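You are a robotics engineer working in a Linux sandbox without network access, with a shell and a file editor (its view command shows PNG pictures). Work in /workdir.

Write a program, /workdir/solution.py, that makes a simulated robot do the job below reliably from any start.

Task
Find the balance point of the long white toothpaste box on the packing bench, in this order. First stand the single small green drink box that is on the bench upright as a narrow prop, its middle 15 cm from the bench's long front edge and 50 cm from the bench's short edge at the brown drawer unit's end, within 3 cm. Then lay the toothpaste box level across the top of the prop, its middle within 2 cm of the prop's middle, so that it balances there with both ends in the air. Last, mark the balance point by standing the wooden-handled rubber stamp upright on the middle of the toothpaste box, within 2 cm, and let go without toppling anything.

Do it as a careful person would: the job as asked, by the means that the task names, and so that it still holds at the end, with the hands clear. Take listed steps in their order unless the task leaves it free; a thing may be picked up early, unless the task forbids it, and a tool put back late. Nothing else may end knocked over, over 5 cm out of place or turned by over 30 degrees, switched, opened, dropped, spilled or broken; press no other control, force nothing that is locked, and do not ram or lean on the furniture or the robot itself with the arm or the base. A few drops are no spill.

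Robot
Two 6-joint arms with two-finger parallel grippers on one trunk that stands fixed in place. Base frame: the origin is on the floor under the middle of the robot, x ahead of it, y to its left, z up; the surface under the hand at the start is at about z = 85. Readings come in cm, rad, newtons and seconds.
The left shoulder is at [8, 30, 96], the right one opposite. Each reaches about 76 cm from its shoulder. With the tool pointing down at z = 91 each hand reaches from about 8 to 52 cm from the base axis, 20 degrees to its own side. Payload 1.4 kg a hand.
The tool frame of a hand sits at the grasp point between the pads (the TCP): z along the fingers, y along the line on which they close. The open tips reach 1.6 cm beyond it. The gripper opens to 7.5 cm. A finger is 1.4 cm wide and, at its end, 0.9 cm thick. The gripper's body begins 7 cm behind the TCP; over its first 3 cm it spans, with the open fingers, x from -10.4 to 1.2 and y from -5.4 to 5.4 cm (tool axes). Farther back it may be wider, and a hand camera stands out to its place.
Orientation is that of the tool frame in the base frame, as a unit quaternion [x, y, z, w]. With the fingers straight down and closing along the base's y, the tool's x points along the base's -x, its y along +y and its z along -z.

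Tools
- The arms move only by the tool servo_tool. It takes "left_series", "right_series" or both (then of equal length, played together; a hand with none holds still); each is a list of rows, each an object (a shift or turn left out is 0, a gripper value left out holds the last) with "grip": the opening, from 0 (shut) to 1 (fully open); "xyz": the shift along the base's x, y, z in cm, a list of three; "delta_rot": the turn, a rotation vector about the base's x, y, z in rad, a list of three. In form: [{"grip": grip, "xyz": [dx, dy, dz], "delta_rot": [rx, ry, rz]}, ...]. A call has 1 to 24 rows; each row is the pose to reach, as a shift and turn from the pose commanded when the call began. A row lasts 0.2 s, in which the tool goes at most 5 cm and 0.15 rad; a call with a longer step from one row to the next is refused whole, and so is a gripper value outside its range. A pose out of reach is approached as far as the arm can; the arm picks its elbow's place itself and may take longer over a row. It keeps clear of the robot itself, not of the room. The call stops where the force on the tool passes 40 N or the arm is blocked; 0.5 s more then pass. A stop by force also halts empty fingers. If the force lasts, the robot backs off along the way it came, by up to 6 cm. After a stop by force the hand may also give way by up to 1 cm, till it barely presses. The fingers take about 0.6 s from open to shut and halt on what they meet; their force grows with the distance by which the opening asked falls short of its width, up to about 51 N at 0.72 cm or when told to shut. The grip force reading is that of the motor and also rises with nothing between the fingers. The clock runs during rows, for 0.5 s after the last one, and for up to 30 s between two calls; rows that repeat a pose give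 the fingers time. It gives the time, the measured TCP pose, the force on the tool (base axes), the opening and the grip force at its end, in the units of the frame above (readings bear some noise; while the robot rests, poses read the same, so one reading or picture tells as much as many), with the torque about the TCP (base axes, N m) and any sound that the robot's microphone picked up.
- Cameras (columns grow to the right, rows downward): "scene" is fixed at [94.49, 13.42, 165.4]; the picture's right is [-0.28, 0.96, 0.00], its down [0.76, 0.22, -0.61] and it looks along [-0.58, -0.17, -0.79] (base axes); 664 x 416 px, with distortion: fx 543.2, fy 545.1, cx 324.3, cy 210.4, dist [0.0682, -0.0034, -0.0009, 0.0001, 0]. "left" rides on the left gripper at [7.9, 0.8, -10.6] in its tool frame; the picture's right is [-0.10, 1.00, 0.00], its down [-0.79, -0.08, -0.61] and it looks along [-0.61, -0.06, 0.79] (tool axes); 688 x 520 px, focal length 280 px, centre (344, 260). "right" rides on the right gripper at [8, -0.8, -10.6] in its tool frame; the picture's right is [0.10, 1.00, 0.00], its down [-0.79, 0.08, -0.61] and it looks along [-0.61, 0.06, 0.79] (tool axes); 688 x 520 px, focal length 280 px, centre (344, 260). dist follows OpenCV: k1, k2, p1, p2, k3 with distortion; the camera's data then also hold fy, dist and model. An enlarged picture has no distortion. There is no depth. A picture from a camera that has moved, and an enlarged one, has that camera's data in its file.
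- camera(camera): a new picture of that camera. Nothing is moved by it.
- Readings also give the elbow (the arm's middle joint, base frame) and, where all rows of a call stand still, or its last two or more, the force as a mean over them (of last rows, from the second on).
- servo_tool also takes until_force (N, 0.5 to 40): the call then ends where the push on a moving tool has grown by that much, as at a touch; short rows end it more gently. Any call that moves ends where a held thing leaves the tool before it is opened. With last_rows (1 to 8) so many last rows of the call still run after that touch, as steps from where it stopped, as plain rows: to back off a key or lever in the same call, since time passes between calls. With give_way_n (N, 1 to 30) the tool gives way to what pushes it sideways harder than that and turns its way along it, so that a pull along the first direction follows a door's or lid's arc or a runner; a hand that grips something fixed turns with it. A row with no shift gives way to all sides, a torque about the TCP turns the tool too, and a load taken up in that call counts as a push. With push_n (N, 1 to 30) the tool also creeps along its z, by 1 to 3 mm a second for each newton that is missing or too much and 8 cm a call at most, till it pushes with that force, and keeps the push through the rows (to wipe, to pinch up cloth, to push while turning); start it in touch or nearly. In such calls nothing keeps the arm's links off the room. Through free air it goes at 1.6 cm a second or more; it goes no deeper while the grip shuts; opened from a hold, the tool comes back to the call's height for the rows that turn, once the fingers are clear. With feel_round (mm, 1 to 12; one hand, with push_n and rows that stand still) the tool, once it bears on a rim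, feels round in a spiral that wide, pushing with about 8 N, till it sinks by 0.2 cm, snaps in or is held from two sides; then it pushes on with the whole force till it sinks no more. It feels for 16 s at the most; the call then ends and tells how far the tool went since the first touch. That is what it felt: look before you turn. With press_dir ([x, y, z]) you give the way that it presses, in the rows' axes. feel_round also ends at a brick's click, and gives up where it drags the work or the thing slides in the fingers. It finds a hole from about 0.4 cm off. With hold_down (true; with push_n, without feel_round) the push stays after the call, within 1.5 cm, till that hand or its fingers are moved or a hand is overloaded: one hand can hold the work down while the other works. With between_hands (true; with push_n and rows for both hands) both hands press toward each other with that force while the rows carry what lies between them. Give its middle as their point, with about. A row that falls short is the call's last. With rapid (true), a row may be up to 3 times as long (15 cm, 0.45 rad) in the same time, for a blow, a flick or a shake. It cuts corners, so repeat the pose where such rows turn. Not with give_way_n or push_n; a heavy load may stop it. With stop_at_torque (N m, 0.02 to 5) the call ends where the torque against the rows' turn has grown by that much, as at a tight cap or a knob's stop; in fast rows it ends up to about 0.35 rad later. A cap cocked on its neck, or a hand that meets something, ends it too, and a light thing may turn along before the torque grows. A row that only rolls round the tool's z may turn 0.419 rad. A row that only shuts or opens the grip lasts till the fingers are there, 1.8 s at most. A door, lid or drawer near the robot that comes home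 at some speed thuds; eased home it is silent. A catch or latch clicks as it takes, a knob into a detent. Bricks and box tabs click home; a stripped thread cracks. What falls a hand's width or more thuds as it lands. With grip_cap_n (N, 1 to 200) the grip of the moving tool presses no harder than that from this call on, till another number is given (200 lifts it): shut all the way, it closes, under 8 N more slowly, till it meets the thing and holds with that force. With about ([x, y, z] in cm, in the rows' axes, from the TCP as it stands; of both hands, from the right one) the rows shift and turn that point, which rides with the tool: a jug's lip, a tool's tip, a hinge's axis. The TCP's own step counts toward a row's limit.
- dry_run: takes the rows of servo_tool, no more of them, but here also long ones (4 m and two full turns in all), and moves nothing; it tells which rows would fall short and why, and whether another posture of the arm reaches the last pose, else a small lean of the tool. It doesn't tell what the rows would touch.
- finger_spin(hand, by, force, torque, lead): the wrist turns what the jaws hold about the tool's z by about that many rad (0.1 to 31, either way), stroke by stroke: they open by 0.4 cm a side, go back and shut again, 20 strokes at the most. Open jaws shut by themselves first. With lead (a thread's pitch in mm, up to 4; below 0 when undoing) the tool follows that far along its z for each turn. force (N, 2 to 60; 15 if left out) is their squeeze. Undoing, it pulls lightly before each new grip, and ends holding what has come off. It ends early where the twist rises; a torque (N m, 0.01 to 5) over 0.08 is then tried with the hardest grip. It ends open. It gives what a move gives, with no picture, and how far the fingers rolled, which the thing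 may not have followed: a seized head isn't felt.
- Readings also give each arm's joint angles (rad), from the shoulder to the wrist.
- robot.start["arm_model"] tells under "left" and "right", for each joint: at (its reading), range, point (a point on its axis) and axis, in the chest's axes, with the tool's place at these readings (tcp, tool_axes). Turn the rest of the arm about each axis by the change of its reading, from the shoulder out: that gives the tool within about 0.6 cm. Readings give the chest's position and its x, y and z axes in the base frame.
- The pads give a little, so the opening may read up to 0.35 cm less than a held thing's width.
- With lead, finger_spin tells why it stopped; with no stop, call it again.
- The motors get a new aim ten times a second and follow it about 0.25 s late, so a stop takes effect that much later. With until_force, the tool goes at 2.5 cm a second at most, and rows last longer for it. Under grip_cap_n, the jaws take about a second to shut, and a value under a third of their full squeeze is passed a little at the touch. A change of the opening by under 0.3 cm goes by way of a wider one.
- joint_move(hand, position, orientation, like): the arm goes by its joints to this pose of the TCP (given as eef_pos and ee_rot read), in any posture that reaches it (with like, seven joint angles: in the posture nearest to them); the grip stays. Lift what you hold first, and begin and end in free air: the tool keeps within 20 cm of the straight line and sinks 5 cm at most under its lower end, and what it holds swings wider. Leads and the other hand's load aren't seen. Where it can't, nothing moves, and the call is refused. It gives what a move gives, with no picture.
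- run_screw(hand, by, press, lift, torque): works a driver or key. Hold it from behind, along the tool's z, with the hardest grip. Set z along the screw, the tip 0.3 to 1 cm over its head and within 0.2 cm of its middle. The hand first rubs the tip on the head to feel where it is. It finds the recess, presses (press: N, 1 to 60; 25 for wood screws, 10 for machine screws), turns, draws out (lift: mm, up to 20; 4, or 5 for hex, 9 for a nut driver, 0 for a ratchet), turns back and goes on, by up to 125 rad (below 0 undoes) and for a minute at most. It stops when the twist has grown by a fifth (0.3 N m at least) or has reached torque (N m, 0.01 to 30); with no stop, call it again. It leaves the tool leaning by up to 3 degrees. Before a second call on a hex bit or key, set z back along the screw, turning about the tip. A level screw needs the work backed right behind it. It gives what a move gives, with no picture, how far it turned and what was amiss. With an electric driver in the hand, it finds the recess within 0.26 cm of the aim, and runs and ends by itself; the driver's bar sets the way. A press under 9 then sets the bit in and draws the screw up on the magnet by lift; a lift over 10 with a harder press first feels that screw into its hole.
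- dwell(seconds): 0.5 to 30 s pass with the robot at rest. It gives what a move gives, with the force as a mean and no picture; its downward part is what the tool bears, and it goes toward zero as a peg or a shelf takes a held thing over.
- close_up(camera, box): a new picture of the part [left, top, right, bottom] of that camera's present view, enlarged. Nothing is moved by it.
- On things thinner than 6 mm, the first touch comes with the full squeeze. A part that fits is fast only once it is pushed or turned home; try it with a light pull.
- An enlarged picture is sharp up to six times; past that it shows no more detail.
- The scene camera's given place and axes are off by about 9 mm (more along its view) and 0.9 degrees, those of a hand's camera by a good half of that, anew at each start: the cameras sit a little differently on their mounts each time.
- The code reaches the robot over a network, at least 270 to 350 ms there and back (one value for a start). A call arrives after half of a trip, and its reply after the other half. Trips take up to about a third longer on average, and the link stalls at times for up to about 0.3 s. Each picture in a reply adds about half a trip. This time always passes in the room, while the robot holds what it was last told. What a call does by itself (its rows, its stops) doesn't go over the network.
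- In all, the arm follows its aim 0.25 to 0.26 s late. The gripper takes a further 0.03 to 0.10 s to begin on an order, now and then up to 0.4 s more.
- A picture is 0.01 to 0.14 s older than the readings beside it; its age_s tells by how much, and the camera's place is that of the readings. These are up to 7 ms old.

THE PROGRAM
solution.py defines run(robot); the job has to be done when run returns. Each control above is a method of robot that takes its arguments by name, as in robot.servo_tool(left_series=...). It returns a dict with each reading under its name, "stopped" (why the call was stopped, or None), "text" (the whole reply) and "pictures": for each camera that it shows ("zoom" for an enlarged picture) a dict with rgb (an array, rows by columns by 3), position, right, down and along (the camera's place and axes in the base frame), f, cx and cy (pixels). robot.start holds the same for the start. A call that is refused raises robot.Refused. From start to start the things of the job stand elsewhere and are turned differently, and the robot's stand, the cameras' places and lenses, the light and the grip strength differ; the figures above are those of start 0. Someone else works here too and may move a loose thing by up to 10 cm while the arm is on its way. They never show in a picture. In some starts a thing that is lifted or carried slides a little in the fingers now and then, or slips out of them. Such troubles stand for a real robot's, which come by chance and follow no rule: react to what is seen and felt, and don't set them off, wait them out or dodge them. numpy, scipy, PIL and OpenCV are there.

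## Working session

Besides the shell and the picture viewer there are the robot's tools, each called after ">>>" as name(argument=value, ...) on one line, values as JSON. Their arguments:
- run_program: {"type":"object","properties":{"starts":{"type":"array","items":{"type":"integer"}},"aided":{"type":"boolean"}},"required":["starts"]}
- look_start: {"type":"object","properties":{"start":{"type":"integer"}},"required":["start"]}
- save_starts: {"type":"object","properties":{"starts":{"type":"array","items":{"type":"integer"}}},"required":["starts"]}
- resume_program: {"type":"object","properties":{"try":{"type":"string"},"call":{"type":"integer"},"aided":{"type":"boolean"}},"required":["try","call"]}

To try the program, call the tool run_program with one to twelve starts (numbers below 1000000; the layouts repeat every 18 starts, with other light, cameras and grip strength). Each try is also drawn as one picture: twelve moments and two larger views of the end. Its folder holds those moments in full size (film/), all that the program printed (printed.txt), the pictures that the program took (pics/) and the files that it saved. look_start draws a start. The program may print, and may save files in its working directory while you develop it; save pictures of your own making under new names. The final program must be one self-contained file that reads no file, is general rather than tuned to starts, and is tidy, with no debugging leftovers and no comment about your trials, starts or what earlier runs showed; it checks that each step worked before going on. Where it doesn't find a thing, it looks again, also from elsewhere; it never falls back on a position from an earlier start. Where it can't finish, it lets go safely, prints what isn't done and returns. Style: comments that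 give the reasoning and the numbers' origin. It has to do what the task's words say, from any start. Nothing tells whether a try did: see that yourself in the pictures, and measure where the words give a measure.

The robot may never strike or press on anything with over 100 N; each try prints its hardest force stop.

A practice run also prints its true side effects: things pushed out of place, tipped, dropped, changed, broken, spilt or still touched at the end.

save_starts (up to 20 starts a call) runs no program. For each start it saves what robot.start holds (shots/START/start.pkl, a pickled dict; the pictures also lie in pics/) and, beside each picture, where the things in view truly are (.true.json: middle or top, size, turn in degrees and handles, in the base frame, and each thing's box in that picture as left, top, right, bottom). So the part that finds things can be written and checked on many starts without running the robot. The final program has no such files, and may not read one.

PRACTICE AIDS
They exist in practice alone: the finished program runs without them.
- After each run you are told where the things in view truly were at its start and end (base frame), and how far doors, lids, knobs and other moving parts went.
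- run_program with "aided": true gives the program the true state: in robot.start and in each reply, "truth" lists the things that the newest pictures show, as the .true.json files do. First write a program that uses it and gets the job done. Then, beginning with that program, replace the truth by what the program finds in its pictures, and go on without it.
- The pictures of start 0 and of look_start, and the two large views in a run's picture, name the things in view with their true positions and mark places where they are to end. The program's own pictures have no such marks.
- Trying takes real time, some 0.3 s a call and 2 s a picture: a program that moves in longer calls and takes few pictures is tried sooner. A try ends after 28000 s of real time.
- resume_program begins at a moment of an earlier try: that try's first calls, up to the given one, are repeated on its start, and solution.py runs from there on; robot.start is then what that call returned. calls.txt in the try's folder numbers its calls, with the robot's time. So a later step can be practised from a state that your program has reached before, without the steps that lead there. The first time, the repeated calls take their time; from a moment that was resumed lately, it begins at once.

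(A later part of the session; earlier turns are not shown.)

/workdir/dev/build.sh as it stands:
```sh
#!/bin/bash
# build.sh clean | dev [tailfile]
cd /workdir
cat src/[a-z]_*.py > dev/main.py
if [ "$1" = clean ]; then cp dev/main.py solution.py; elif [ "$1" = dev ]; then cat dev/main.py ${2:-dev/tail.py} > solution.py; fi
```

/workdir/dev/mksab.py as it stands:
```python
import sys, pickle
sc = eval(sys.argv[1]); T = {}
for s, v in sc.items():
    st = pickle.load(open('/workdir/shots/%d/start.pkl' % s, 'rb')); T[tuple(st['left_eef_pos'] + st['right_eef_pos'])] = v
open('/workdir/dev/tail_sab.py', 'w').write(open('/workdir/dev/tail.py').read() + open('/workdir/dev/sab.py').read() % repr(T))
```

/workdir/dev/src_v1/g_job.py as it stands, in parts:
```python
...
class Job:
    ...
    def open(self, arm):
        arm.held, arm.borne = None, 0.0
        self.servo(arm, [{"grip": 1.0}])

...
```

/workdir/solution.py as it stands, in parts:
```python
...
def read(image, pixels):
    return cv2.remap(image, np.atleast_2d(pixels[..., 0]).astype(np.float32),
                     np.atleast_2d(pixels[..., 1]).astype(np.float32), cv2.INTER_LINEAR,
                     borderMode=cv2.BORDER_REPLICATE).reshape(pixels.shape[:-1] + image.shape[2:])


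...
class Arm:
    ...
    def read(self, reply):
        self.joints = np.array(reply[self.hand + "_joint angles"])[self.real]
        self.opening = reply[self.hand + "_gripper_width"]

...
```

```bash
cd /workdir && cat dev/sab.py && cat dev/tail.py | head -120 && ls runs | tail -20
```

```text
# ---- sabotage (development only): drop the thing once during its carry
_SAB = %s
_done = []
_travel = Job.travel
def _sab_travel(j, arm, T):
    sc = _SAB.get(tuple(j.robot.start['left_eef_pos'] + j.robot.start['right_eef_pos']), [])
    for k, (name, share, height, tilt) in enumerate(sc):
        if arm.held and arm.held.kind.name.startswith(name) and k not in _done:
            _done.append(k)
            A = arm.pose()
            if share < 1:
                M = pose(rotation(share * rotvec(T[:3, :3] @ A[:3, :3].T)) @ A[:3, :3], A[:3, 3] + share * (T[:3, 3] - A[:3, 3]))
                M[2, 3] = A[2, 3] + height
            else: M = nudge(T, height * Z)
            for sign in (1, -1):
                if arm.solve(M @ pose(rotation(sign * tilt * DEG * Y)), arm.joints, 0.1) is not None: M = M @ pose(rotation(sign * tilt * DEG * Y)); break
            _travel(j, arm, M)
            _p('SABOTAGE', name, _d(arm.pose() @ arm.grasp))
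            j.robot.servo_tool(**{arm.hand + '_series': [{'grip': min(1, (arm.opening + 1.5) / 7.5)}] * 4})
            j.servo(arm, [{'grip': 0.0}])
    return _travel(j, arm, T)
Job.travel = _sab_travel


# ======================= development harness (not part of the final program)
import pickle, time as _time, traceback, os, sys
np.set_printoptions(precision=2, suppress=True, linewidth=200)
_KEY = {'drink box': 'barley', 'toothpaste box': 'tooth', 'stamp': 'rubber', 'pink box': 'pink'}
def _pack(r):
    r = dict(r); r['pictures'] = {k: dict(p, rgb=None) for k, p in (r.get('pictures') or {}).items()}
    return r
class Logged:
    def __init__(s, robot):
        s.r, s.start, s.Refused, s.n, s.truth, s.t = robot, robot.start, robot.Refused, 0, {}, 0
        s.f = open('log.pkl', 'wb') if type(robot).__name__ != 'Replay' else None
        s.note('start', {}, robot.start)
    def note(s, name, kw, r):
        if s.f: pickle.dump((name, kw, _pack(r)), s.f); s.f.flush()
        s.t = r.get('time', s.t) or s.t
        for t in r.get('truth') or []:
            s.truth[t['name']] = t
    def __getattr__(s, name):
        def call(**kw):
            if s.n > 700: raise RuntimeError('call cap')
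            r = getattr(s.r, name)(**kw); s.n += 1; s.note(name, kw, r)
            if name == 'servo_tool' and ('short' in r['text'] or 'sound' in r['text'].lower()): _p('   TEXT', [l for l in r['text'].split('\n') if 'short' in l or 'sound' in l.lower()])
            return r
        return call
_L = None; _OUT = None
def _p(*a):
    print('[%3d %3.0fs]' % (_L.n, _L.t), *a, file=_OUT, flush=True)
def _d(T): return '(%.1f %.1f %.1f y%.0f l%.1f)' % (*T[:3, 3], np.degrees(np.arctan2(T[1, 0], T[0, 0])), lean(T) / DEG)
def _tr(thing):
    for n, t in _L.truth.items():
        if n.startswith(_KEY[thing.kind.name]) and thing.kind is not PINK and 'centre' in t:
            return ' true %s y%s t%s err %s' % (t['centre'], t.get('yaw'), t.get('tilt'), thing.pose()[:3, 3] - t['centre'])
    return ''
def _wrap(cls, name, after=None, before=None):
    old = getattr(cls, name)
    def new(self, *a, **k):
        if before: before(self, *a, **k)
        r = old(self, *a, **k)
        if after: after(self, r, *a, **k)
        return r
    setattr(cls, name, new)
_VIEWS = []
def _on_view(w, v, name, pic):
    _VIEWS.append([_L.n, name, v.rgb, v.centre, []])
def _on_add(w, r, pairs):
    for s, node in pairs:
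        if s not in w.sightings: _p('    DROPPED', getattr(getattr(s.lens.camera, 'arm', None), 'hand', 'scene'), getattr(s.kind, 'name', 'edge'), '%.2f/%.2f' % (s.score, s.share)); s.score = -s.score
        for e in _VIEWS[-8:]:
            if e[3] is s.lens.centre:
                e[4].append((s.lens.pixels(apply(inverse(s.lens.camera.pose()) @ node.pose(), s.points)), s.score, s.share))
    _flush(8)
def _flush(keep):
    while len(_VIEWS) > keep:
        n, name, rgb, _, ss = _VIEWS.pop(0); im = rgb.copy()
        for uv, sc, sh in ss:
            for q in uv: cv2.circle(im, (int(round(q[0])), int(round(q[1]))), 1, (0, 255, 255), -1)
            q = np.clip(uv.min(0), (0, 30), (600, 500)); cv2.putText(im, '%.2f/%.2f' % (sc, sh), (int(q[0]), int(q[1]) - 3), 0, .6, (255, 255, 0), 2)
        cv2.putText(im, '%d %s' % (n, name), (3, 20), 0, .7, (255, 80, 80), 2)
        os.makedirs('ov', exist_ok=True); cv2.imwrite('ov/%03d.jpg' % n, im[..., ::-1])
def _ss(w, node): return ' '.join('%s%.2f' % (getattr(getattr(s.lens.camera, 'arm', None), 'hand', 's')[0], s.score) for s in w.sightings if s.node is node)
_wrap(World, 'view_of', _on_view); _wrap(World, 'add', _on_add)
_wrap(World, 'relocate', lambda w, r, t, *a, **k: _p('  relocate', t.kind.name, (_d(t.pose()) + ' ' + _ss(w, t.node) + _tr(t)) if r else 'FAILED'))
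_wrap(World, 'relocate_held', lambda w, r, a, *x: _p('  held', (_d(a.held.pose()) + ' ' + _ss(w, a.held.node) + ' grasp %s' % a.grasp[:3, 3] + _tr(a.held)) if r else 'FAILED'))
_wrap(World, 'calibrate', lambda w, r, n: _p('  calibrate', n, r, w.arms[n].offsets.x / DEG, w.scene.x[:3], w.scene.x[3:] / DEG))
_wrap(World, 'fit_mount', lambda w, r, a, p: r or _p('  MOUNT FAILED', a.hand))
_wrap(World, 'find_end', lambda w, r, v: _p('  end', [round(float(s.node.pose()[1, 3]), 1) for s in w.end_guesses], w.end and w.prop_place()))
_wrap(World, 'find_front', lambda w, r, v: _p('  front', w.front and _d(w.front.pose())))
_wrap(Job, 'review', lambda j, r: _p('review', *[('\n        %s %s n%d%s' % (t.kind.name, _d(t.pose()), len(_ss(j.world, t.node).split()), _tr(t))) if t.node else '\n        %s MISSING' % t.kind.name for t in j.world.stack], j.world.end and j.world.prop_place()))
_wrap(Job, 'pick', lambda j, r, p: _p('picked width %.2f' % p.arm.opening), lambda j, p: _p('PLAN', p.thing.kind.name, p.arm.hand, 'cost %.1f' % p.cost, 'tilt %.0f' % (180 - lean(p.thing.pose() @ inverse(p.grasp)) / DEG), 'to', p.goal.point()))
_wrap(Job, 'measure_grasp', lambda j, r, a: _p('  slid %.2f' % apart(a.grasp, _G[0])[0]), lambda j, a: _G.__setitem__(0, a.grasp)); _G = [None]
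_wrap(Job, 'lower', lambda j, r, a, g, t: _p('  lowered gap %.2f' % ((a.pose() @ a.grasp)[2, 3] - g.pose(a.held.kind, t)[2, 3])))
_wrap(Job, 'line_up', lambda j, r, a, g, t, h: _p('  lined up', h, (a.pose() @ a.grasp)[:3, 3] - g.pose(a.held.kind, t)[:3, 3]))
_wrap(Job, 'reach', lambda j, r, a, T, *x, **k: _p('    reach', a.hand, _d(T), 'miss', a.pose()[:3, 3] - T[:3, 3], '%.1f deg' % (apart(a.pose(), T)[1] / DEG)))
_old_es = emblem_shows; _ES = []
def emblem_shows(*a):
    r = _old_es(*a); _ES.append(round(float(r), 2)); return r
_wrap(World, 'relocate', lambda w, r, *a, **k: (_ES and _p('     emblem', _ES), _ES.clear()))
_old_init = Setback.__init__
Setback.__init__ = lambda s, *a: (_old_init(s, *a), _p('SETBACK', *a))[0]
_run = run
def run(robot):
    global _L, _OUT
    _OUT = open('trace.txt', 'w'); _L = Logged(robot); t0 = _time.process_time()
    try: _run(_L)
    except Exception as e: type(e).__name__ == 'End' or _p(traceback.format_exc()[-900:]); raise
    finally: _flush(0); print('calls', _L.n, 'cpu %.0f' % (_time.process_time() - t0))
012_start14
012_start15
012_start16
012_start4
012_start6
012_start7
012_start8
012_start9
013_start10
013_start14
013_start17
013_start9
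014_start100
014_start101
014_start102
014_start17
015_start100
015_start103
015_start104
015_start105
```

```bash
cd /workdir && python dev/mksab.py "{104:[('stamp',1,0,0)], 106:[('stamp',0.3,2,60)], 107:[('tooth',0.4,4,0)]}" && dev/build.sh dev dev/tail_sab.py && python -c "import ast;ast.parse(open('solution.py').read())" && cp -r src dev/src_v3
```

```text
(no output)
```

>>> run_program(starts=[104,106,107,108], aided=true)

```text
start 104: the program ran to its end; ended at 431 s after 201 calls; force stops 0; side effects: none; picture: runs/016_start104/film.png
truly, at the start (base frame, cm): barley tea drink box middle [54.4, 4.3, 91.2], turned 97.0 degrees; packing bench top [67.5, -16.0, 85.0], turned -90.0 degrees; toothpaste box middle [47.5, 26.4, 86.9], turned -71.0 degrees; rubber stamp middle [41.2, -2.2, 88.9], turned -151.0 degrees; scale power switch middle [58.9, -26.2, 87.2], turned to -9.0 degrees (shut -9.0, open 9.0); bench scale tare button middle [58.9, -37.5, 86.9], slid to -0.0 (shut 0.0, open 0.2); bench scale middle [67.5, -32.0, 85.9], turned -90.0 degrees; goods-in card middle [65.5, -50.5, 85.0], turned -87.0 degrees; pink tampon box middle [65.5, 26.0, 90.0], turned -87.0 degrees; pink tampon box middle [67.0, 10.0, 90.0], turned -99.0 degrees
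truly, at the end (base frame, cm): barley tea drink box middle [45.3, 9.6, 91.2]; packing bench top [67.5, -16.0, 85.0], turned -90.0 degrees; toothpaste box middle [45.3, 9.6, 99.3], turned 4.0 degrees; rubber stamp middle [45.1, 9.8, 105.1], turned 179.0 degrees; bench scale tare button middle [58.9, -37.5, 86.9], slid to -0.0 (shut 0.0, open 0.2); scale power switch middle [58.9, -26.2, 87.2], turned to -9.0 degrees (shut -9.0, open 9.0); pink tampon box middle [65.5, 26.0, 90.0], turned -87.0 degrees; bench scale middle [67.5, -32.0, 85.9], turned -90.0 degrees; goods-in card middle [65.5, -50.5, 85.0], turned -87.0 degrees; yellow pad pack middle [74.0, 42.0, 90.4], turned -76.0 degrees; pink tampon box middle [67.0, 10.0, 90.0], turned -99.0 degrees
truly, parts that move: scale power switch turns from -9 (shut) to 9 (open) degrees: -9 at the start, -9 to -9 on the way, -9 at the end; bench scale tare button slides from 0 (shut) to 2 (open) mm: -0 at the start, -0 to -0 on the way, -0 at the end; reader power switch turns from -9 (shut) to 9 (open) degrees: -9 at the start, -9 to -9 on the way, -9 at the end; reader clear key slides from 0 (shut) to 3 (open) mm: -0 at the start, -0 to -0 on the way, -0 at the end
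Setback: the stamp slipped out of the fingers
Done: prop, toothpaste box and stamp stand.
calls 201 cpu 210

start 106: the program ran to its end; ended at 794 s after 405 calls; force stops 0; side effects: none; picture: runs/016_start106/film.png
truly, at the start (base frame, cm): barley tea drink box middle [59.8, -5.3, 91.2], turned 125.0 degrees; packing bench top [67.5, -16.0, 85.0], turned -90.0 degrees; toothpaste box middle [51.9, 25.2, 86.9], turned 62.0 degrees; rubber stamp middle [37.1, -2.9, 88.9], turned 10.0 degrees; scale power switch middle [58.9, -26.2, 87.2], turned to -9.0 degrees (shut -9.0, open 9.0); bench scale tare button middle [58.9, -37.5, 86.9], slid to -0.0 (shut 0.0, open 0.2); pink tampon box middle [65.5, 26.0, 90.0], turned -87.0 degrees; bench scale middle [67.5, -32.0, 85.9], turned -90.0 degrees; goods-in card middle [65.5, -50.5, 85.0], turned -87.0 degrees; pink tampon box middle [67.0, 10.0, 90.0], turned -99.0 degrees; yellow pad pack middle [74.0, 42.0, 90.4], turned -76.0 degrees; yellow pad pack middle [79.0, 24.0, 90.4], turned -95.0 degrees
truly, at the end (base frame, cm): barley tea drink box middle [45.2, 9.1, 91.2]; packing bench top [67.5, -16.0, 85.0], turned -90.0 degrees; toothpaste box middle [45.1, 9.3, 99.3], turned -58.0 degrees; rubber stamp middle [45.3, 9.3, 105.1], turned -47.0 degrees; bench scale tare button middle [58.9, -37.5, 86.9], slid to -0.0 (shut 0.0, open 0.2); scale power switch middle [58.9, -26.2, 87.2], turned to -9.0 degrees (shut -9.0, open 9.0); pink tampon box middle [65.5, 26.0, 90.0], turned -87.0 degrees; bench scale middle [67.5, -32.0, 85.9], turned -90.0 degrees; goods-in card middle [65.5, -50.5, 85.0], turned -87.0 degrees
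truly, parts that move: scale power switch turns from -9 (shut) to 9 (open) degrees: -9 at the start, -9 to -9 on the way, -9 at the end; bench scale tare button slides from 0 (shut) to 2 (open) mm: -0 at the start, -0 to -0 on the way, -0 at the end; reader power switch turns from -9 (shut) to 9 (open) degrees: -9 at the start, -9 to -9 on the way, -9 at the end; printer power switch turns from -9 (shut) to 9 (open) degrees: -9 at the start, -9 to -9 on the way, -9 at the end; reader clear key slides from 0 (shut) to 3 (open) mm: -0 at the start, -0 to -0 on the way, -0 at the end; printer lid latch slides from 0 (shut) to 7 (open) mm: -0 at the start, -0 to -0 on the way, -0 at the end; print key slides from 0 (shut) to 3 (open) mm: -0 at the start, -0 to -0 on the way, -0 at the end
Setback: the toothpaste box slid in the fingers
Setback: a pose is out of the left arm's reach
Setback: the toothpaste box slipped out of the fingers
Setback: the stamp slipped out of the fingers
Done: prop, toothpaste box and stamp stand.
calls 405 cpu 407

start 107: the program ran to its end; ended at 730 s after 345 calls; force stops 0; side effects: none; picture: runs/016_start107/film.png
truly, at the start (base frame, cm): barley tea drink box middle [59.2, -19.0, 91.2], turned 105.0 degrees; toothpaste box middle [54.7, 15.0, 86.9], turned -130.0 degrees; rubber stamp middle [48.4, -12.5, 88.9], turned 148.0 degrees; pink tampon box middle [70.5, 16.0, 90.0], turned -87.0 degrees; bench scale middle [72.5, -42.0, 85.9], turned -90.0 degrees; yellow pad pack middle [79.0, 32.0, 90.4], turned -76.0 degrees; goods-in card middle [70.5, -60.5, 85.0], turned -87.0 degrees; pink tampon box middle [72.0, 0.0, 90.0], turned -99.0 degrees
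truly, at the end (base frame, cm): barley tea drink box middle [50.3, -1.2, 91.2]; packing bench top [72.5, -26.0, 85.0], turned -90.0 degrees; toothpaste box middle [50.2, -1.6, 99.3], turned 135.0 degrees; rubber stamp middle [50.1, -1.8, 105.1], turned 135.0 degrees; scale power switch middle [63.9, -36.2, 87.2], turned to -9.0 degrees (shut -9.0, open 9.0); pink tampon box middle [70.5, 16.0, 90.0], turned -87.0 degrees; bench scale middle [72.5, -42.0, 85.9], turned -90.0 degrees
truly, parts that move: scale power switch turns from -9 (shut) to 9 (open) degrees: -9 at the start, -9 to -9 on the way, -9 at the end; bench scale tare button slides from 0 (shut) to 2 (open) mm: -0 at the start, -0 to -0 on the way, -0 at the end; printer power switch turns from -9 (shut) to 9 (open) degrees: -9 at the start, -9 to -9 on the way, -9 at the end; reader power switch turns from -9 (shut) to 9 (open) degrees: -9 at the start, -9 to -9 on the way, -9 at the end; reader clear key slides from 0 (shut) to 3 (open) mm: -0 at the start, -0 to -0 on the way, -0 at the end; printer lid latch slides from 0 (shut) to 7 (open) mm: -0 at the start, -0 to -0 on the way, -0 at the end; print key slides from 0 (shut) to 3 (open) mm: -0 at the start, -0 to -0 on the way, -0 at the end
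Setback: the toothpaste box slipped out of the fingers
Setback: the toothpaste box is not where it was
Setback: the stamp would not line up with its place
Done: prop, toothpaste box and stamp stand.
calls 345 cpu 383

start 108: the program ran to its end; ended at 364 s after 192 calls; force stops 0; side effects: none; picture: runs/016_start108/film.png
truly, at the start (base frame, cm): barley tea drink box middle [61.1, -1.9, 91.2], turned -176.0 degrees; toothpaste box middle [55.5, 14.1, 86.9], turned 4.0 degrees; rubber stamp middle [50.4, -16.7, 88.9], turned 60.0 degrees; bench scale tare button middle [63.9, -47.5, 86.9], slid to -0.0 (shut 0.0, open 0.2); pink tampon box middle [70.5, 16.0, 90.0], turned -87.0 degrees; bench scale middle [72.5, -42.0, 85.9], turned -90.0 degrees; yellow pad pack middle [79.0, 32.0, 90.4], turned -76.0 degrees; goods-in card middle [70.5, -60.5, 85.0], turned -87.0 degrees; pink tampon box middle [72.0, 0.0, 90.0], turned -99.0 degrees
truly, at the end (base frame, cm): barley tea drink box middle [50.2, -0.4, 91.2]; packing bench top [72.5, -26.0, 85.0], turned -90.0 degrees; toothpaste box middle [49.7, -0.5, 99.3], turned -11.0 degrees; rubber stamp middle [49.9, -0.4, 105.1], turned 155.0 degrees; scale power switch middle [63.9, -36.2, 87.2], turned to -9.0 degrees (shut -9.0, open 9.0); bench scale tare button middle [63.9, -47.5, 86.9], slid to -0.0 (shut 0.0, open 0.2); bench scale middle [72.5, -42.0, 85.9], turned -90.0 degrees; pink tampon box middle [70.5, 16.0, 90.0], turned -87.0 degrees
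truly, parts that move: bench scale tare button slides from 0 (shut) to 2 (open) mm: -0 at the start, -0 to -0 on the way, -0 at the end; scale power switch turns from -9 (shut) to 9 (open) degrees: -9 at the start, -9 to -9 on the way, -9 at the end; reader power switch turns from -9 (shut) to 9 (open) degrees: -9 at the start, -9 to -9 on the way, -9 at the end; reader clear key slides from 0 (shut) to 3 (open) mm: -0 at the start, -0 to -0 on the way, -0 at the end
Done: prop, toothpaste box and stamp stand.
calls 192 cpu 153
```

```bash
cd /workdir; grep -nE "PLAN|SETBACK|SABOTAGE|picked|slid|MISSING|FAILED|TEXT" runs/016_start106/trace.txt | cut -c1-200 | head -70
```

```text
16:[ 13  14s]   relocate pink box FAILED
23:[ 21  65s] PLAN drink box right cost 2.9 tilt 55 to [45.23  8.79 85.  ]
41:[ 50 101s]   slid 0.06
42:[ 50 101s] picked width 4.91
61:[ 82 148s] PLAN toothpaste box left cost 13.4 tilt 30 to [46.44  8.82 97.52]
74:[103 178s]   slid 5.95
77:[111 193s] SETBACK the toothpaste box slid in the fingers
78:[123 193s]   relocate toothpaste box FAILED
79:[126 193s]   relocate toothpaste box FAILED
80:[129 193s]   relocate toothpaste box FAILED
81:[132 193s]   relocate toothpaste box FAILED
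84:        toothpaste box MISSING 
89:[143 248s]   relocate pink box FAILED
90:[143 248s] PLAN toothpaste box left cost 13.0 tilt 30 to [46.51  8.81 97.54]
101:[164 315s]   held FAILED
102:[164 315s]   slid 0.00
103:[164 315s] picked width 4.12
107:[170 330s] SETBACK a pose is out of the left arm's reach
113:[176 330s]   slid 0.30
131:[204 401s] PLAN toothpaste box left cost 2.5 tilt 45 to [46.71  8.75 97.56]
144:[227 444s] SETBACK the toothpaste box slipped out of the fingers
153:[243 495s] PLAN toothpaste box left cost 2.5 tilt 45 to [46.81  8.62 97.56]
165:[262 527s]   slid 0.29
166:[262 527s] picked width 4.09
184:[291 587s] PLAN stamp left cost 0.7 tilt 55 to [ 46.97   8.71 101.42]
198:[321 638s]   slid 0.82
199:[321 638s] picked width 2.99
201:[322 644s] SABOTAGE stamp (41.4 0.0 94.4 y177 l2.0)
202:[324 649s] SETBACK the stamp slipped out of the fingers
211:[341 676s] PLAN stamp left cost 0.3 tilt 55 to [ 47.15   8.53 101.44]
223:[365 714s]   slid 0.58
224:[365 714s] picked width 2.99
```

```bash
cd /workdir && grep -nE "PLAN|SETBACK|SABOTAGE|picked|slid|MISSING|FAILED|TEXT" runs/016_start107/trace.txt | cut -c1-200 | head -70; echo; grep -nE "PLAN|SETBACK|SABOTAGE|picked|slid|MISSING|FAILED|TEXT" runs/016_start104/trace.txt | cut -c1-200 | head -40
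```

```text
17:[ 16  14s]   relocate pink box FAILED
23:[ 21  58s] PLAN drink box right cost 2.8 tilt 55 to [50.01 -1.11 85.  ]
38:[ 46  91s]   slid 0.09
39:[ 46  91s] picked width 4.98
57:[ 74 148s] PLAN toothpaste box left cost 8.5 tilt 40 to [50.18 -1.26 97.53]
68:[ 93 179s]   held FAILED
69:[ 93 179s]   slid 0.00
70:[ 93 179s] picked width 4.09
73:[ 95 191s] SABOTAGE tooth (52.1 8.7 94.4 y-166 l0.8)
74:[ 97 196s] SETBACK the toothpaste box slipped out of the fingers
83:[112 246s] PLAN toothpaste box left cost 7.9 tilt 50 to [50.13 -1.11 97.53]
87:[116 256s] SETBACK the toothpaste box is not where it was
93:[120 270s] PLAN toothpaste box left cost 10.6 tilt 50 to [50.14 -1.02 97.51]
108:[144 312s]   slid 0.43
109:[144 312s] picked width 4.09
132:[177 385s] PLAN stamp right cost 0.2 tilt 55 to [ 50.4   -1.49 101.21]
143:[200 426s]   slid 0.48
144:[200 426s] picked width 2.98
169:[250 541s] SETBACK the stamp would not line up with its place
177:[258 554s]   slid 0.12
180:[263 574s]   held FAILED
182:[267 582s]   held FAILED
186:[271 590s]   held FAILED
190:[278 601s]   held FAILED
198:[285 619s] PLAN stamp right cost 0.2 tilt 55 to [ 50.19  -1.48 101.38]
210:[313 659s]   held FAILED
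211:[313 659s]   slid 0.00
212:[313 659s] picked width 2.96

5:[  7  14s]   relocate toothpaste box FAILED
6:[  8  14s]   relocate toothpaste box FAILED
7:[  9  14s]   relocate toothpaste box FAILED
8:[ 10  14s]   relocate toothpaste box FAILED
12:        toothpaste box MISSING 
15:[ 14  14s]   relocate toothpaste box FAILED
16:[ 15  14s]   relocate toothpaste box FAILED
17:[ 16  14s]   relocate toothpaste box FAILED
18:[ 17  14s]   relocate toothpaste box FAILED
22:[ 23  14s]   relocate toothpaste box FAILED
25:[ 26  14s]   relocate pink box FAILED
26:[ 26  14s]   relocate pink box FAILED
33:[ 34 137s] PLAN drink box left cost 2.7 tilt 55 to [45.25  9.12 85.  ]
51:[ 61 175s]   slid 0.06
52:[ 61 175s] picked width 3.62
72:[ 94 230s] PLAN toothpaste box left cost 2.5 tilt 45 to [45.87  9.   97.52]
89:[121 270s]   held FAILED
90:[121 270s]   slid 0.00
91:[121 270s] picked width 4.11
109:[152 336s] PLAN stamp right cost 0.4 tilt 55 to [ 46.02   9.24 101.38]
122:[181 384s]   slid 0.24
123:[181 384s] picked width 2.98
126:[183 397s] SABOTAGE stamp (46.0 9.2 109.8 y0 l1.5)
127:[185 402s] SETBACK the stamp slipped out of the fingers
```

```bash
cd /workdir && sed -n 1,34p runs/016_start104/trace.txt | cut -c1-220; echo; sed -n 143,200p runs/016_start107/trace.txt | cut -c1-220
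```

```text
[  3  10s]     reach right (38.0 -34.0 113.0 y-142 l127.0) miss [ 0.09 -0.21  0.35] 0.5 deg
[  4  14s]     reach left (38.0 34.0 113.0 y142 l127.0) miss [ 0.09  0.   -0.07] 0.8 deg
[  6  14s]   relocate drink box (55.9 2.8 91.3 y97 l0.1) s0.84 true [54.4, 4.3, 91.2] y97.0 t0 err [ 1.46 -1.47  0.05]
[  6  14s]      emblem [0.0, 0.0]
[  7  14s]   relocate toothpaste box FAILED
[  8  14s]   relocate toothpaste box FAILED
[  9  14s]   relocate toothpaste box FAILED
[ 10  14s]   relocate toothpaste box FAILED
[ 11  14s]   relocate stamp (42.6 -3.6 88.9 y36 l0.0) s0.76 true [41.2, -2.2, 88.9] y-151.0 t0 err [ 1.43 -1.35  0.  ]
[ 11  14s] review 
        drink box (55.9 3.0 91.3 y97 l0.1) n1 true [54.4, 4.3, 91.2] y97.0 t0 err [ 1.46 -1.32  0.05] 
        toothpaste box MISSING 
        stamp (42.6 -3.6 88.9 y36 l0.0) n1 true [41.2, -2.2, 88.9] y-151.0 t0 err [ 1.43 -1.35  0.  ] None
[ 12  14s]   front (31.2 -0.0 85.0 y1 l0.0)
[ 14  14s]   relocate toothpaste box FAILED
[ 15  14s]   relocate toothpaste box FAILED
[ 16  14s]   relocate toothpaste box FAILED
[ 17  14s]   relocate toothpaste box FAILED
[ 18  14s]   relocate pink box (68.6 9.2 90.0 y81 l0.0) s0.86
[ 18  14s]   relocate pink box (66.8 25.2 90.0 y95 l0.2) s0.87
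[ 20  14s]   calibrate left True [ 0.34  0.52 -1.4  -0.94 -0.64 -0.1 ] [-0.58 -0.04 -1.36] [0.29 0.62 0.06]
[ 23  14s]   relocate toothpaste box FAILED
[ 25  14s]   relocate toothpaste box (47.8 25.8 86.9 y-70 l0.0) s0.64 true [47.5, 26.4, 86.9] y-71.0 t0 err [ 0.27 -0.63 -0.  ]
[ 25  14s]      emblem [-0.05, 0.0, 0.05, 0.0]
[ 26  14s]   relocate pink box FAILED
[ 26  14s]   relocate pink box FAILED
[ 28  14s]   calibrate right True [-0.06  0.24 -1.34  0.5   1.73 -1.34] [-0.61  0.06 -1.48] [ 0.09  0.5  -0.32]
[ 30 126s]     reach left (40.0 30.0 107.0 y-160 l155.0) miss [-0.13  0.1   0.58] 1.3 deg
[ 31 126s]   end [58.9] None
[ 32 130s]     reach left (44.0 38.0 106.0 y-145 l155.0) miss [ 0.05 -0.29  0.12] 0.1 deg
[ 33 130s]   end [59.1, 59.1] [45.25  9.12 85.  ]
[ 34 137s]     reach left (38.0 34.0 113.0 y142 l127.0) miss [ 0.03  0.24 -0.24] 1.0 deg
[ 34 137s] PLAN drink box left cost 2.7 tilt 55 to [45.25  9.12 85.  ]
[ 35 143s]     reach left (54.1 9.4 102.0 y97 l125.0) miss [0.06 0.21 0.35] 0.6 deg

[200 426s]   slid 0.48
[200 426s] picked width 2.98
[201 436s]     reach right (39.3 -7.3 109.0 y-141 l124.1) miss [ 0.31  0.09 -0.  ] 0.6 deg
[202 439s]     reach right (50.2 -1.8 111.0 y-141 l124.1) miss [-0.27  0.1   1.01] 1.4 deg
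[205 439s]   held (49.7 -1.0 109.5 y131 l1.6) r0.88 l0.69 s0.91 grasp [1.88 0.03 1.44] true [49.8, -1.3, 109.9] y133.0 t2 err [-0.06  0.27 -0.42]
[207 450s]     reach right (50.2 -1.6 110.1 y-141 l124.2) miss [ 0.    0.08 -0.07] 0.2 deg
[210 450s]     DROPPED right stamp 0.87/0.90
[210 450s]   held (50.4 -1.6 107.4 y130 l2.8) l0.63 s0.88 grasp [2.2  0.06 1.65] true [50.4, -1.7, 107.9] y132.0 t0 err [-0.04  0.1  -0.51]
[212 462s]     reach right (50.2 -1.5 110.5 y-137 l126.0) miss [-0.06  0.    0.08] 0.1 deg
[215 462s]   held (50.4 -1.4 108.2 y130 l2.9) r0.85 l0.77 s0.91 grasp [1.92 0.02 1.31] true [50.4, -1.7, 108.5] y133.0 t3 err [ 0.04  0.26 -0.32]
[217 474s]     reach right (50.3 -1.5 110.0 y-141 l123.5) miss [ 0.06  0.09 -0.2 ] 0.4 deg
[220 474s]   held (50.2 -1.1 107.7 y131 l0.6) r0.88 l0.77 grasp [1.88 0.02 1.37] true [50.1, -1.5, 108.0] y133.0 t1 err [ 0.06  0.45 -0.32]
[224 488s]     reach right (50.2 -1.5 110.1 y-141 l123.7) miss [-0.03 -0.01  0.22] 0.3 deg
[227 488s]     DROPPED right stamp 0.87/0.88
[227 488s]   held (50.4 -1.8 107.5 y129 l2.4) l0.63 s0.88 grasp [2.17 0.04 1.71] true [50.3, -2.0, 108.1] y132.0 t1 err [ 0.06  0.22 -0.58]
[227 488s]   lined up 2.5 [ 0.11 -0.33  2.28]
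[229 500s]     reach right (50.1 -1.5 109.0 y-136 l124.8) miss [-0.12  0.01 -0.17] 0.5 deg
[232 500s]   held (50.2 -1.5 106.3 y129 l2.7) r0.86 l0.59 s0.89 grasp [1.93 0.   1.31] true [50.1, -1.7, 106.6] y133.0 t3 err [ 0.08  0.18 -0.26]
[235 514s]     reach right (50.2 -1.5 108.6 y-138 l123.3) miss [-0.04 -0.06  0.14] 0.4 deg
[238 514s]     DROPPED scene stamp 0.93/0.35
[238 514s]   held (50.1 -1.2 106.5 y134 l9.2) r0.78 l0.55 grasp [1.87 0.04 1.28] true [50.0, -1.5, 106.6] y134.0 t2 err [ 0.08  0.27 -0.12]
[241 528s]     reach right (50.5 -1.3 108.5 y-143 l132.6) miss [-0.06  0.06 -0.17] 0.3 deg
[244 528s]   held (50.3 -1.7 105.9 y129 l5.2) r0.85 l0.79 s0.84 grasp [2.03 0.03 1.46] true [50.3, -1.9, 106.3] y130.0 t7 err [ 0.04  0.23 -0.41]
[247 541s]     reach right (50.3 -1.4 108.7 y-142 l127.7) miss [-0.    0.19 -0.13] 0.2 deg
[250 541s]     DROPPED left stamp 0.60/0.73
[250 541s]   held (50.3 -1.3 106.3 y131 l10.1) r0.84 s0.91 grasp [1.8  0.03 1.41] true [50.1, -1.5, 106.4] y131.0 t2 err [ 0.2   0.16 -0.1 ]
[250 541s] SETBACK the stamp would not line up with its place
[252 554s]     reach right (50.3 -1.4 111.1 y-142 l127.6) miss [-0.05  0.03  0.06] 0.3 deg
[255 554s]     DROPPED left drink box 0.90/0.71
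[255 554s] review 
        drink box (50.3 -1.1 91.2 y124 l0.1) n34 true [50.3, -1.2, 91.2] yNone tNone err [-0.04  0.11  0.02] 
        toothpaste box (50.2 -1.5 99.4 y135 l179.4) n31 true [50.3, -1.6, 99.3] y135.0 t0 err [-0.08  0.13  0.13] 
        stamp (50.3 -1.4 106.4 y131 l10.2) n2 true [50.1, -1.5, 109.0] y131.0 t2 err [ 0.17  0.14 -2.65] [49.95 -1.11 85.  ]
[258 554s]   held (50.2 -1.1 108.5 y130 l4.3) r0.85 l0.78 s0.91 grasp [1.8  0.04 1.54] true [50.1, -1.4, 109.0] y131.0 t2 err [ 0.13  0.28 -0.47]
[258 554s]   slid 0.12
[259 570s]     reach right (43.5 -11.7 109.0 y-142 l124.7) miss [ 0.12  0.18 -0.66] 1.8 deg
[260 574s]     reach right (56.9 -22.1 94.7 y-142 l122.6) miss [-0.12  0.08  0.8 ] 1.2 deg
[263 574s]   held FAILED
[264 582s]     reach right (56.9 -22.1 93.7 y-142 l122.6) miss [-0.06  0.12  0.05] 0.1 deg
[267 582s]   held FAILED
[267 582s]   lined up 2.5 [-0.05  0.1   2.5 ]
[268 590s]     reach right (56.9 -22.1 92.2 y-142 l122.6) miss [ 0.04 -0.16 -0.  ] 0.3 deg
[271 590s]     DROPPED left drink box 0.86/0.47
[271 590s]   held FAILED
[271 590s]   lined up 1.0 [ 0.07 -0.11  0.91]
[274 600s]   lowered gap -0.14
[278 601s]     DROPPED left drink box 0.87/0.51
[278 601s]   held FAILED
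[281 612s]     reach right (52.1 -25.7 94.6 y-143 l123.5) miss [-0.06 -0.16  0.15] 0.1 deg
[284 612s]     DROPPED left drink box 0.87/0.71
[284 612s] review 
        drink box (50.2 -1.1 91.2 y124 l0.1) n40 true [50.3, -1.2, 91.2] yNone tNone err [-0.08  0.11  0.03] 
        toothpaste box (50.2 -1.5 99.4 y135 l179.3) n39 true [50.3, -1.6, 99.3] y135.0 t0 err [-0.11  0.12  0.13] 
        stamp (57.2 -22.1 88.9 y132 l0.0) n1 true [57.3, -22.2, 88.9] y132.0 t0 err [-0.05  0.06 -0.01] [49.92 -1.14 85.  ]
[285 619s]     reach right (38.0 -34.0 113.0 y-142 l127.0) miss [-0.17 -0.11 -0.52] 1.1 deg
[285 619s] PLAN stamp right cost 0.2 tilt 55 to [ 50.19  -1.48 101.38]
[286 627s]     reach right (52.1 -24.7 102.0 y-153 l125.0) miss [-0.09 -0.28  0.93] 1.4 deg
[289 627s]   relocate stamp (57.2 -22.3 88.9 y132 l0.2) r0.94 s0.74 true [57.3, -22.2, 88.9] y132.0 t0 err [-0.15 -0.1  -0.  ]
```

```bash
cd /workdir && cat dev/ov.py; ls runs/016_start104/ov | head -40 | tr '\n' ' '; python dev/ov.py 016_start104 3 0.7 4 5 6 7 8 11 13 14 15 2>&1 | tail -3
```

```text
import sys,glob,cv2,numpy as np
# ov.py RUN cols scale n...
d=glob.glob('/workdir/runs/%s*'%sys.argv[1])[0]; cols=int(sys.argv[2]); sc=float(sys.argv[3])
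ims=[cv2.imread('%s/ov/%03d.jpg'%(d,int(n))) for n in sys.argv[4:]]; ims=[i for i in ims if i is not None]
h,w=520,688; S=np.zeros((h*((len(ims)+cols-1)//cols),w*cols,3),np.uint8)
for k,i in enumerate(ims): S[k//cols*h:k//cols*h+i.shape[0],k%cols*w:k%cols*w+i.shape[1]]=i
cv2.imwrite('/workdir/view/ov.png',cv2.resize(S,None,fx=sc,fy=sc,interpolation=cv2.INTER_AREA))
005.jpg 006.jpg 007.jpg 008.jpg 009.jpg 010.jpg 011.jpg 012.jpg 013.jpg 014.jpg 015.jpg 016.jpg 017.jpg 018.jpg 019.jpg 020.jpg 021.jpg 022.jpg 023.jpg 024.jpg 025.jpg 026.jpg 027.jpg 028.jpg 029.jpg 031.jpg 033.jpg 036.jpg 037.jpg 038.jpg 040.jpg 041.jpg 042.jpg 045.jpg 046.jpg 047.jpg 050.jpg 051.jpg 052.jpg 054.jpg [ WARN:0@0.015] global loadsave.cpp:275 findDecoder imread_('/workdir/runs/016_start104/ov/004.jpg'): can't open/read file: check file path/integrity
```

View /workdir/view/ov.png

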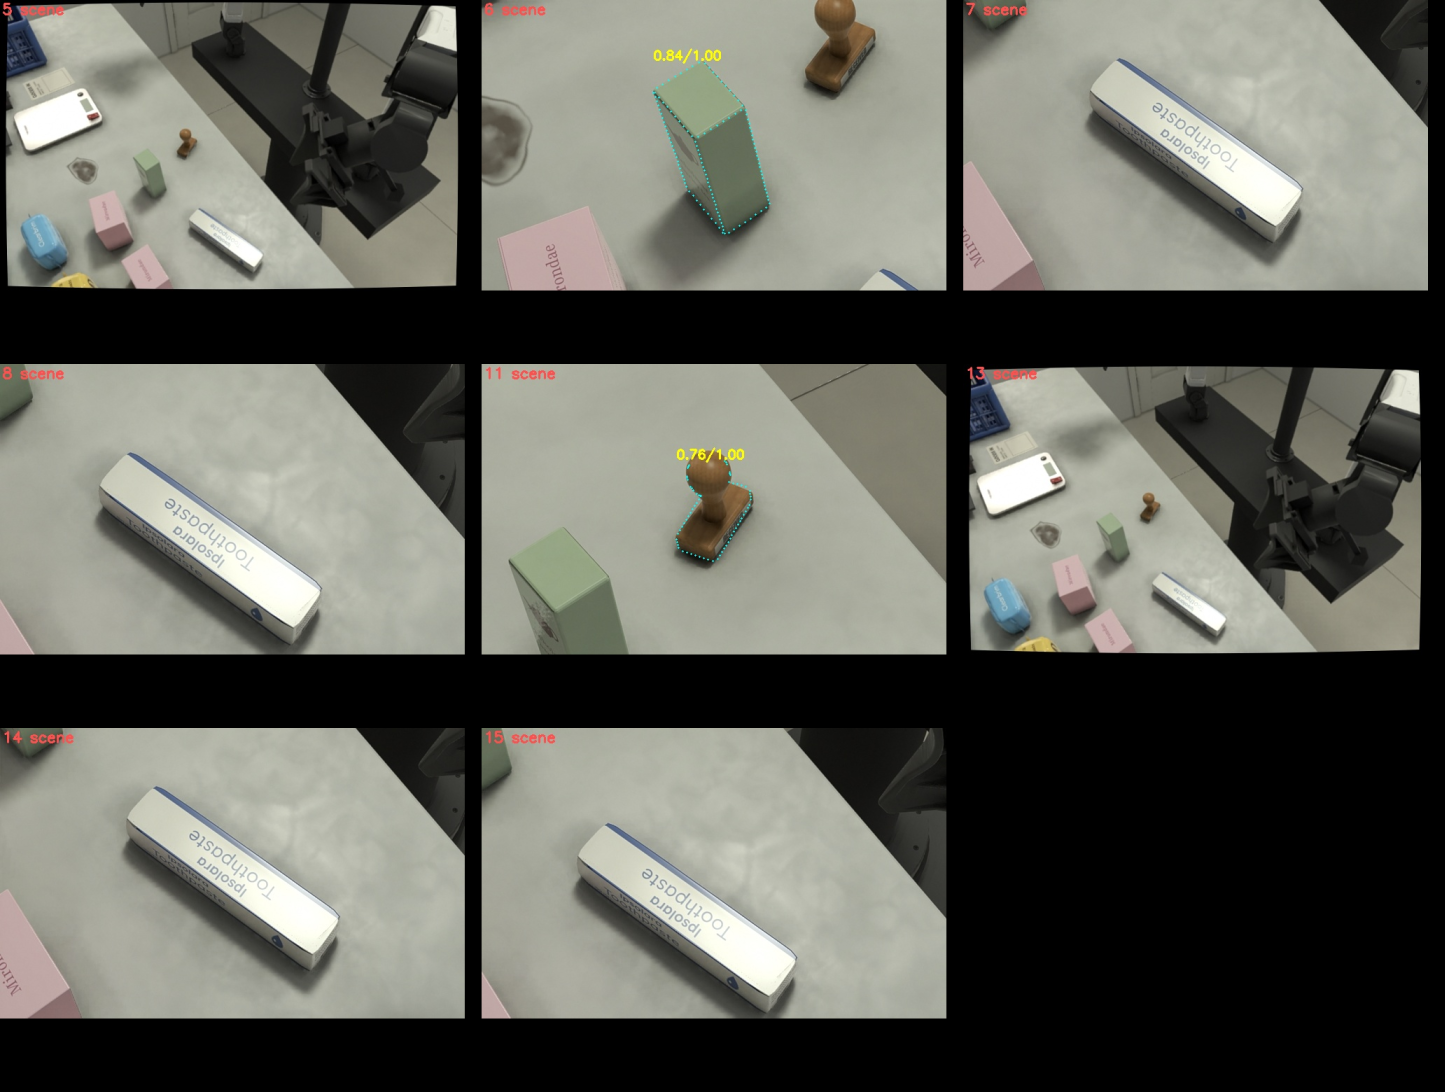

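```bash
cd /workdir && python -c "
import cv2,glob,numpy as np
fs=sorted(glob.glob('runs/016_start104/pics/*.png')); print(fs[:12])
a=cv2.imread('runs/016_start104/ov/007.jpg'); print(a.shape)
b=cv2.imread([f for f in fs if '007' in f or '008' in f][0])
cv2.imwrite('view/a.png', cv2.resize(b[60:370,150:520],None,fx=3.5,fy=3.5,interpolation=cv2.INTER_CUBIC))
"; cat dev/t_ds.py | head -60
```

```text
['runs/016_start104/pics/000_left.png', 'runs/016_start104/pics/000_right.png', 'runs/016_start104/pics/000_scene.png', 'runs/016_start104/pics/006_scene.png', 'runs/016_start104/pics/007_zoom.png', 'runs/016_start104/pics/008_zoom.png', 'runs/016_start104/pics/010_zoom.png', 'runs/016_start104/pics/011_zoom.png', 'runs/016_start104/pics/012_zoom.png', 'runs/016_start104/pics/013_zoom.png', 'runs/016_start104/pics/014_scene.png', 'runs/016_start104/pics/015_scene.png']
(415, 664, 3)
from util import *
def records(kindname, step=1):
    k=0
    for f in sorted(glob.glob('/workdir/ds/*.pkl')):
        for r in pickle.load(open(f,'rb')):
            t=r['truth']
            if r['kind']!=kindname or (t.get('tilt') or 0)>6: continue
            if t.get('yaw') is None:
                if r['est'] is None or lean(r['est'])>0.1: continue
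                T=pose(r['est'][:3,:3],np.add(t['centre'],r['off']))
            else: T=pose(rotation(t['yaw']*DEG*Z),np.add(t['centre'],r['off']))
            k+=1
            if k%step: continue
            vs=[]
            for v in r['views']:
                view=View(dict(f=v['f'],cx=v['centre'][0],cy=v['centre'][1],rgb=cv2.imdecode(v['png'],1)),Node(v['cam'],np.ones(6)),[]); view.grey=v['grey']
                vs.append((v['name'],view,v['cover']))
            yield f.split('/')[-1][:-4],r,T,vs
NEAR=grid(*[span(0.8,0.4)]*3)
RING=np.array([s for s in grid(span(6,.5),span(6,.5),[0]) if np.linalg.norm(s)>2.6])
def evaluate(kinds,name,step=1,part=(0,1),false=True):
    res={k:[] for k in kinds}
    for i,(f,r,T,vs) in enumerate(records(name,step)):
        if i%part[1]!=part[0]: continue
        for key,(kind,flip) in kinds.items():
            T1=T@pose(rotation(flip*Z)); row=[]
            for nm,view,cover in vs:
                s=search(view,kind,[T1],NEAR,World.SLACK,cover); fs=(0,0,0)
                if false and s.share>0.3:
                    q=search(view,kind,[nudge(T1,turn=a*DEG*Z) for a in (-6,0,6)],RING,World.SLACK,cover)
                    d=inverse(T1)@q.node.pose()
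                    if np.linalg.norm(d[:3,3])>2 and q.share>0.3: fs=(q.score,q.share,abs(d[0,3])>2*abs(d[1,3]))
                e=(inverse(T1)@s.node.pose())[:3,3]
                row.append((s.score,s.share,getattr(s,'edge',0),getattr(s,'colour',0),*fs,*e,nm=='scene'))
            res[key].append((f,r['n'],np.array(row,float)))
    return res
def report(res):
    for key,rows in res.items():
        A=np.vstack([r[2] for r in rows]); A=A[A[:,1]>0.3]
        pc=lambda v,q:np.percentile(v,q).round(2) if len(v) else None
        best=[r[2][r[2][:,1]>0.3,0].max() if (r[2][:,1]>0.3).any() else 0 for r in rows]
        lat=A[(A[:,4]>0)&(A[:,6]==0),4]; lon=A[(A[:,4]>0)&(A[:,6]==1),4]
        print('%-10s n%d true'%(key,len(A)),pc(A[:,0],[2,10,25,50,90]),'best',pc(best,[0,3,10,50]),'edge',pc(A[:,2],[10,50]),'col',pc(A[:,3],[10,50]),'| false lat',len(lat),pc(lat,[50,90,99]),'lon',len(lon),pc(lon,[50,90]),'| err',np.sqrt((A[A[:,0]>.55,7:10]**2).mean(0)).round(2))
```

View /workdir/view/a.png

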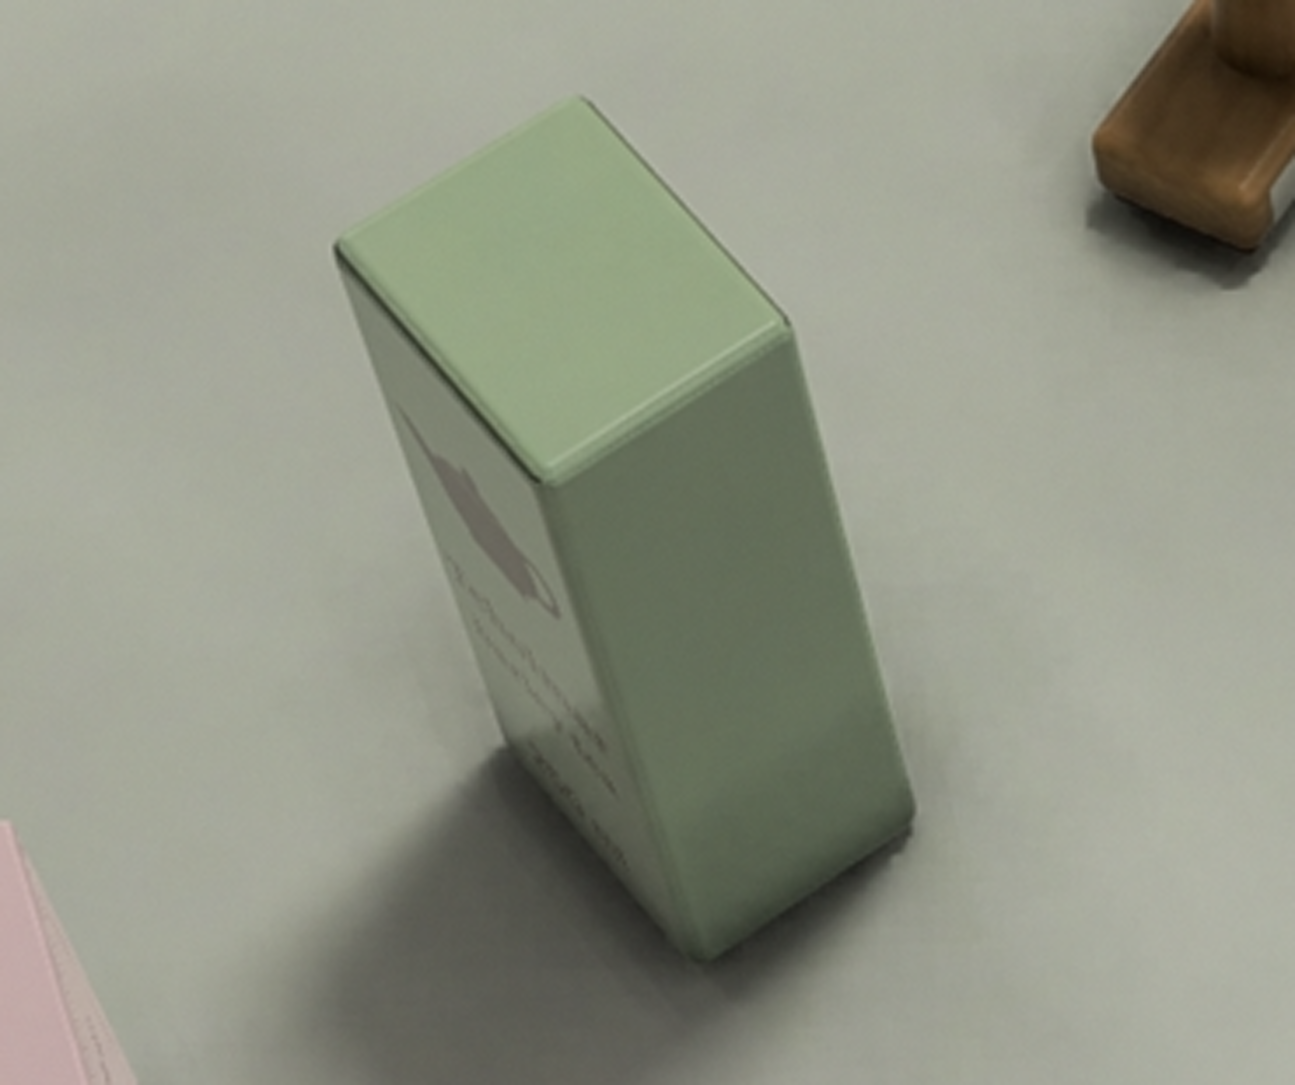

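```bash
cd /workdir && python -c "
import cv2,glob,numpy as np
b=cv2.imread('runs/016_start104/pics/008_zoom.png')
cv2.imwrite('view/a.png', cv2.resize(b[60:370,150:520],None,fx=3,fy=3,interpolation=cv2.INTER_CUBIC))
"
```

```text
(no output)
```

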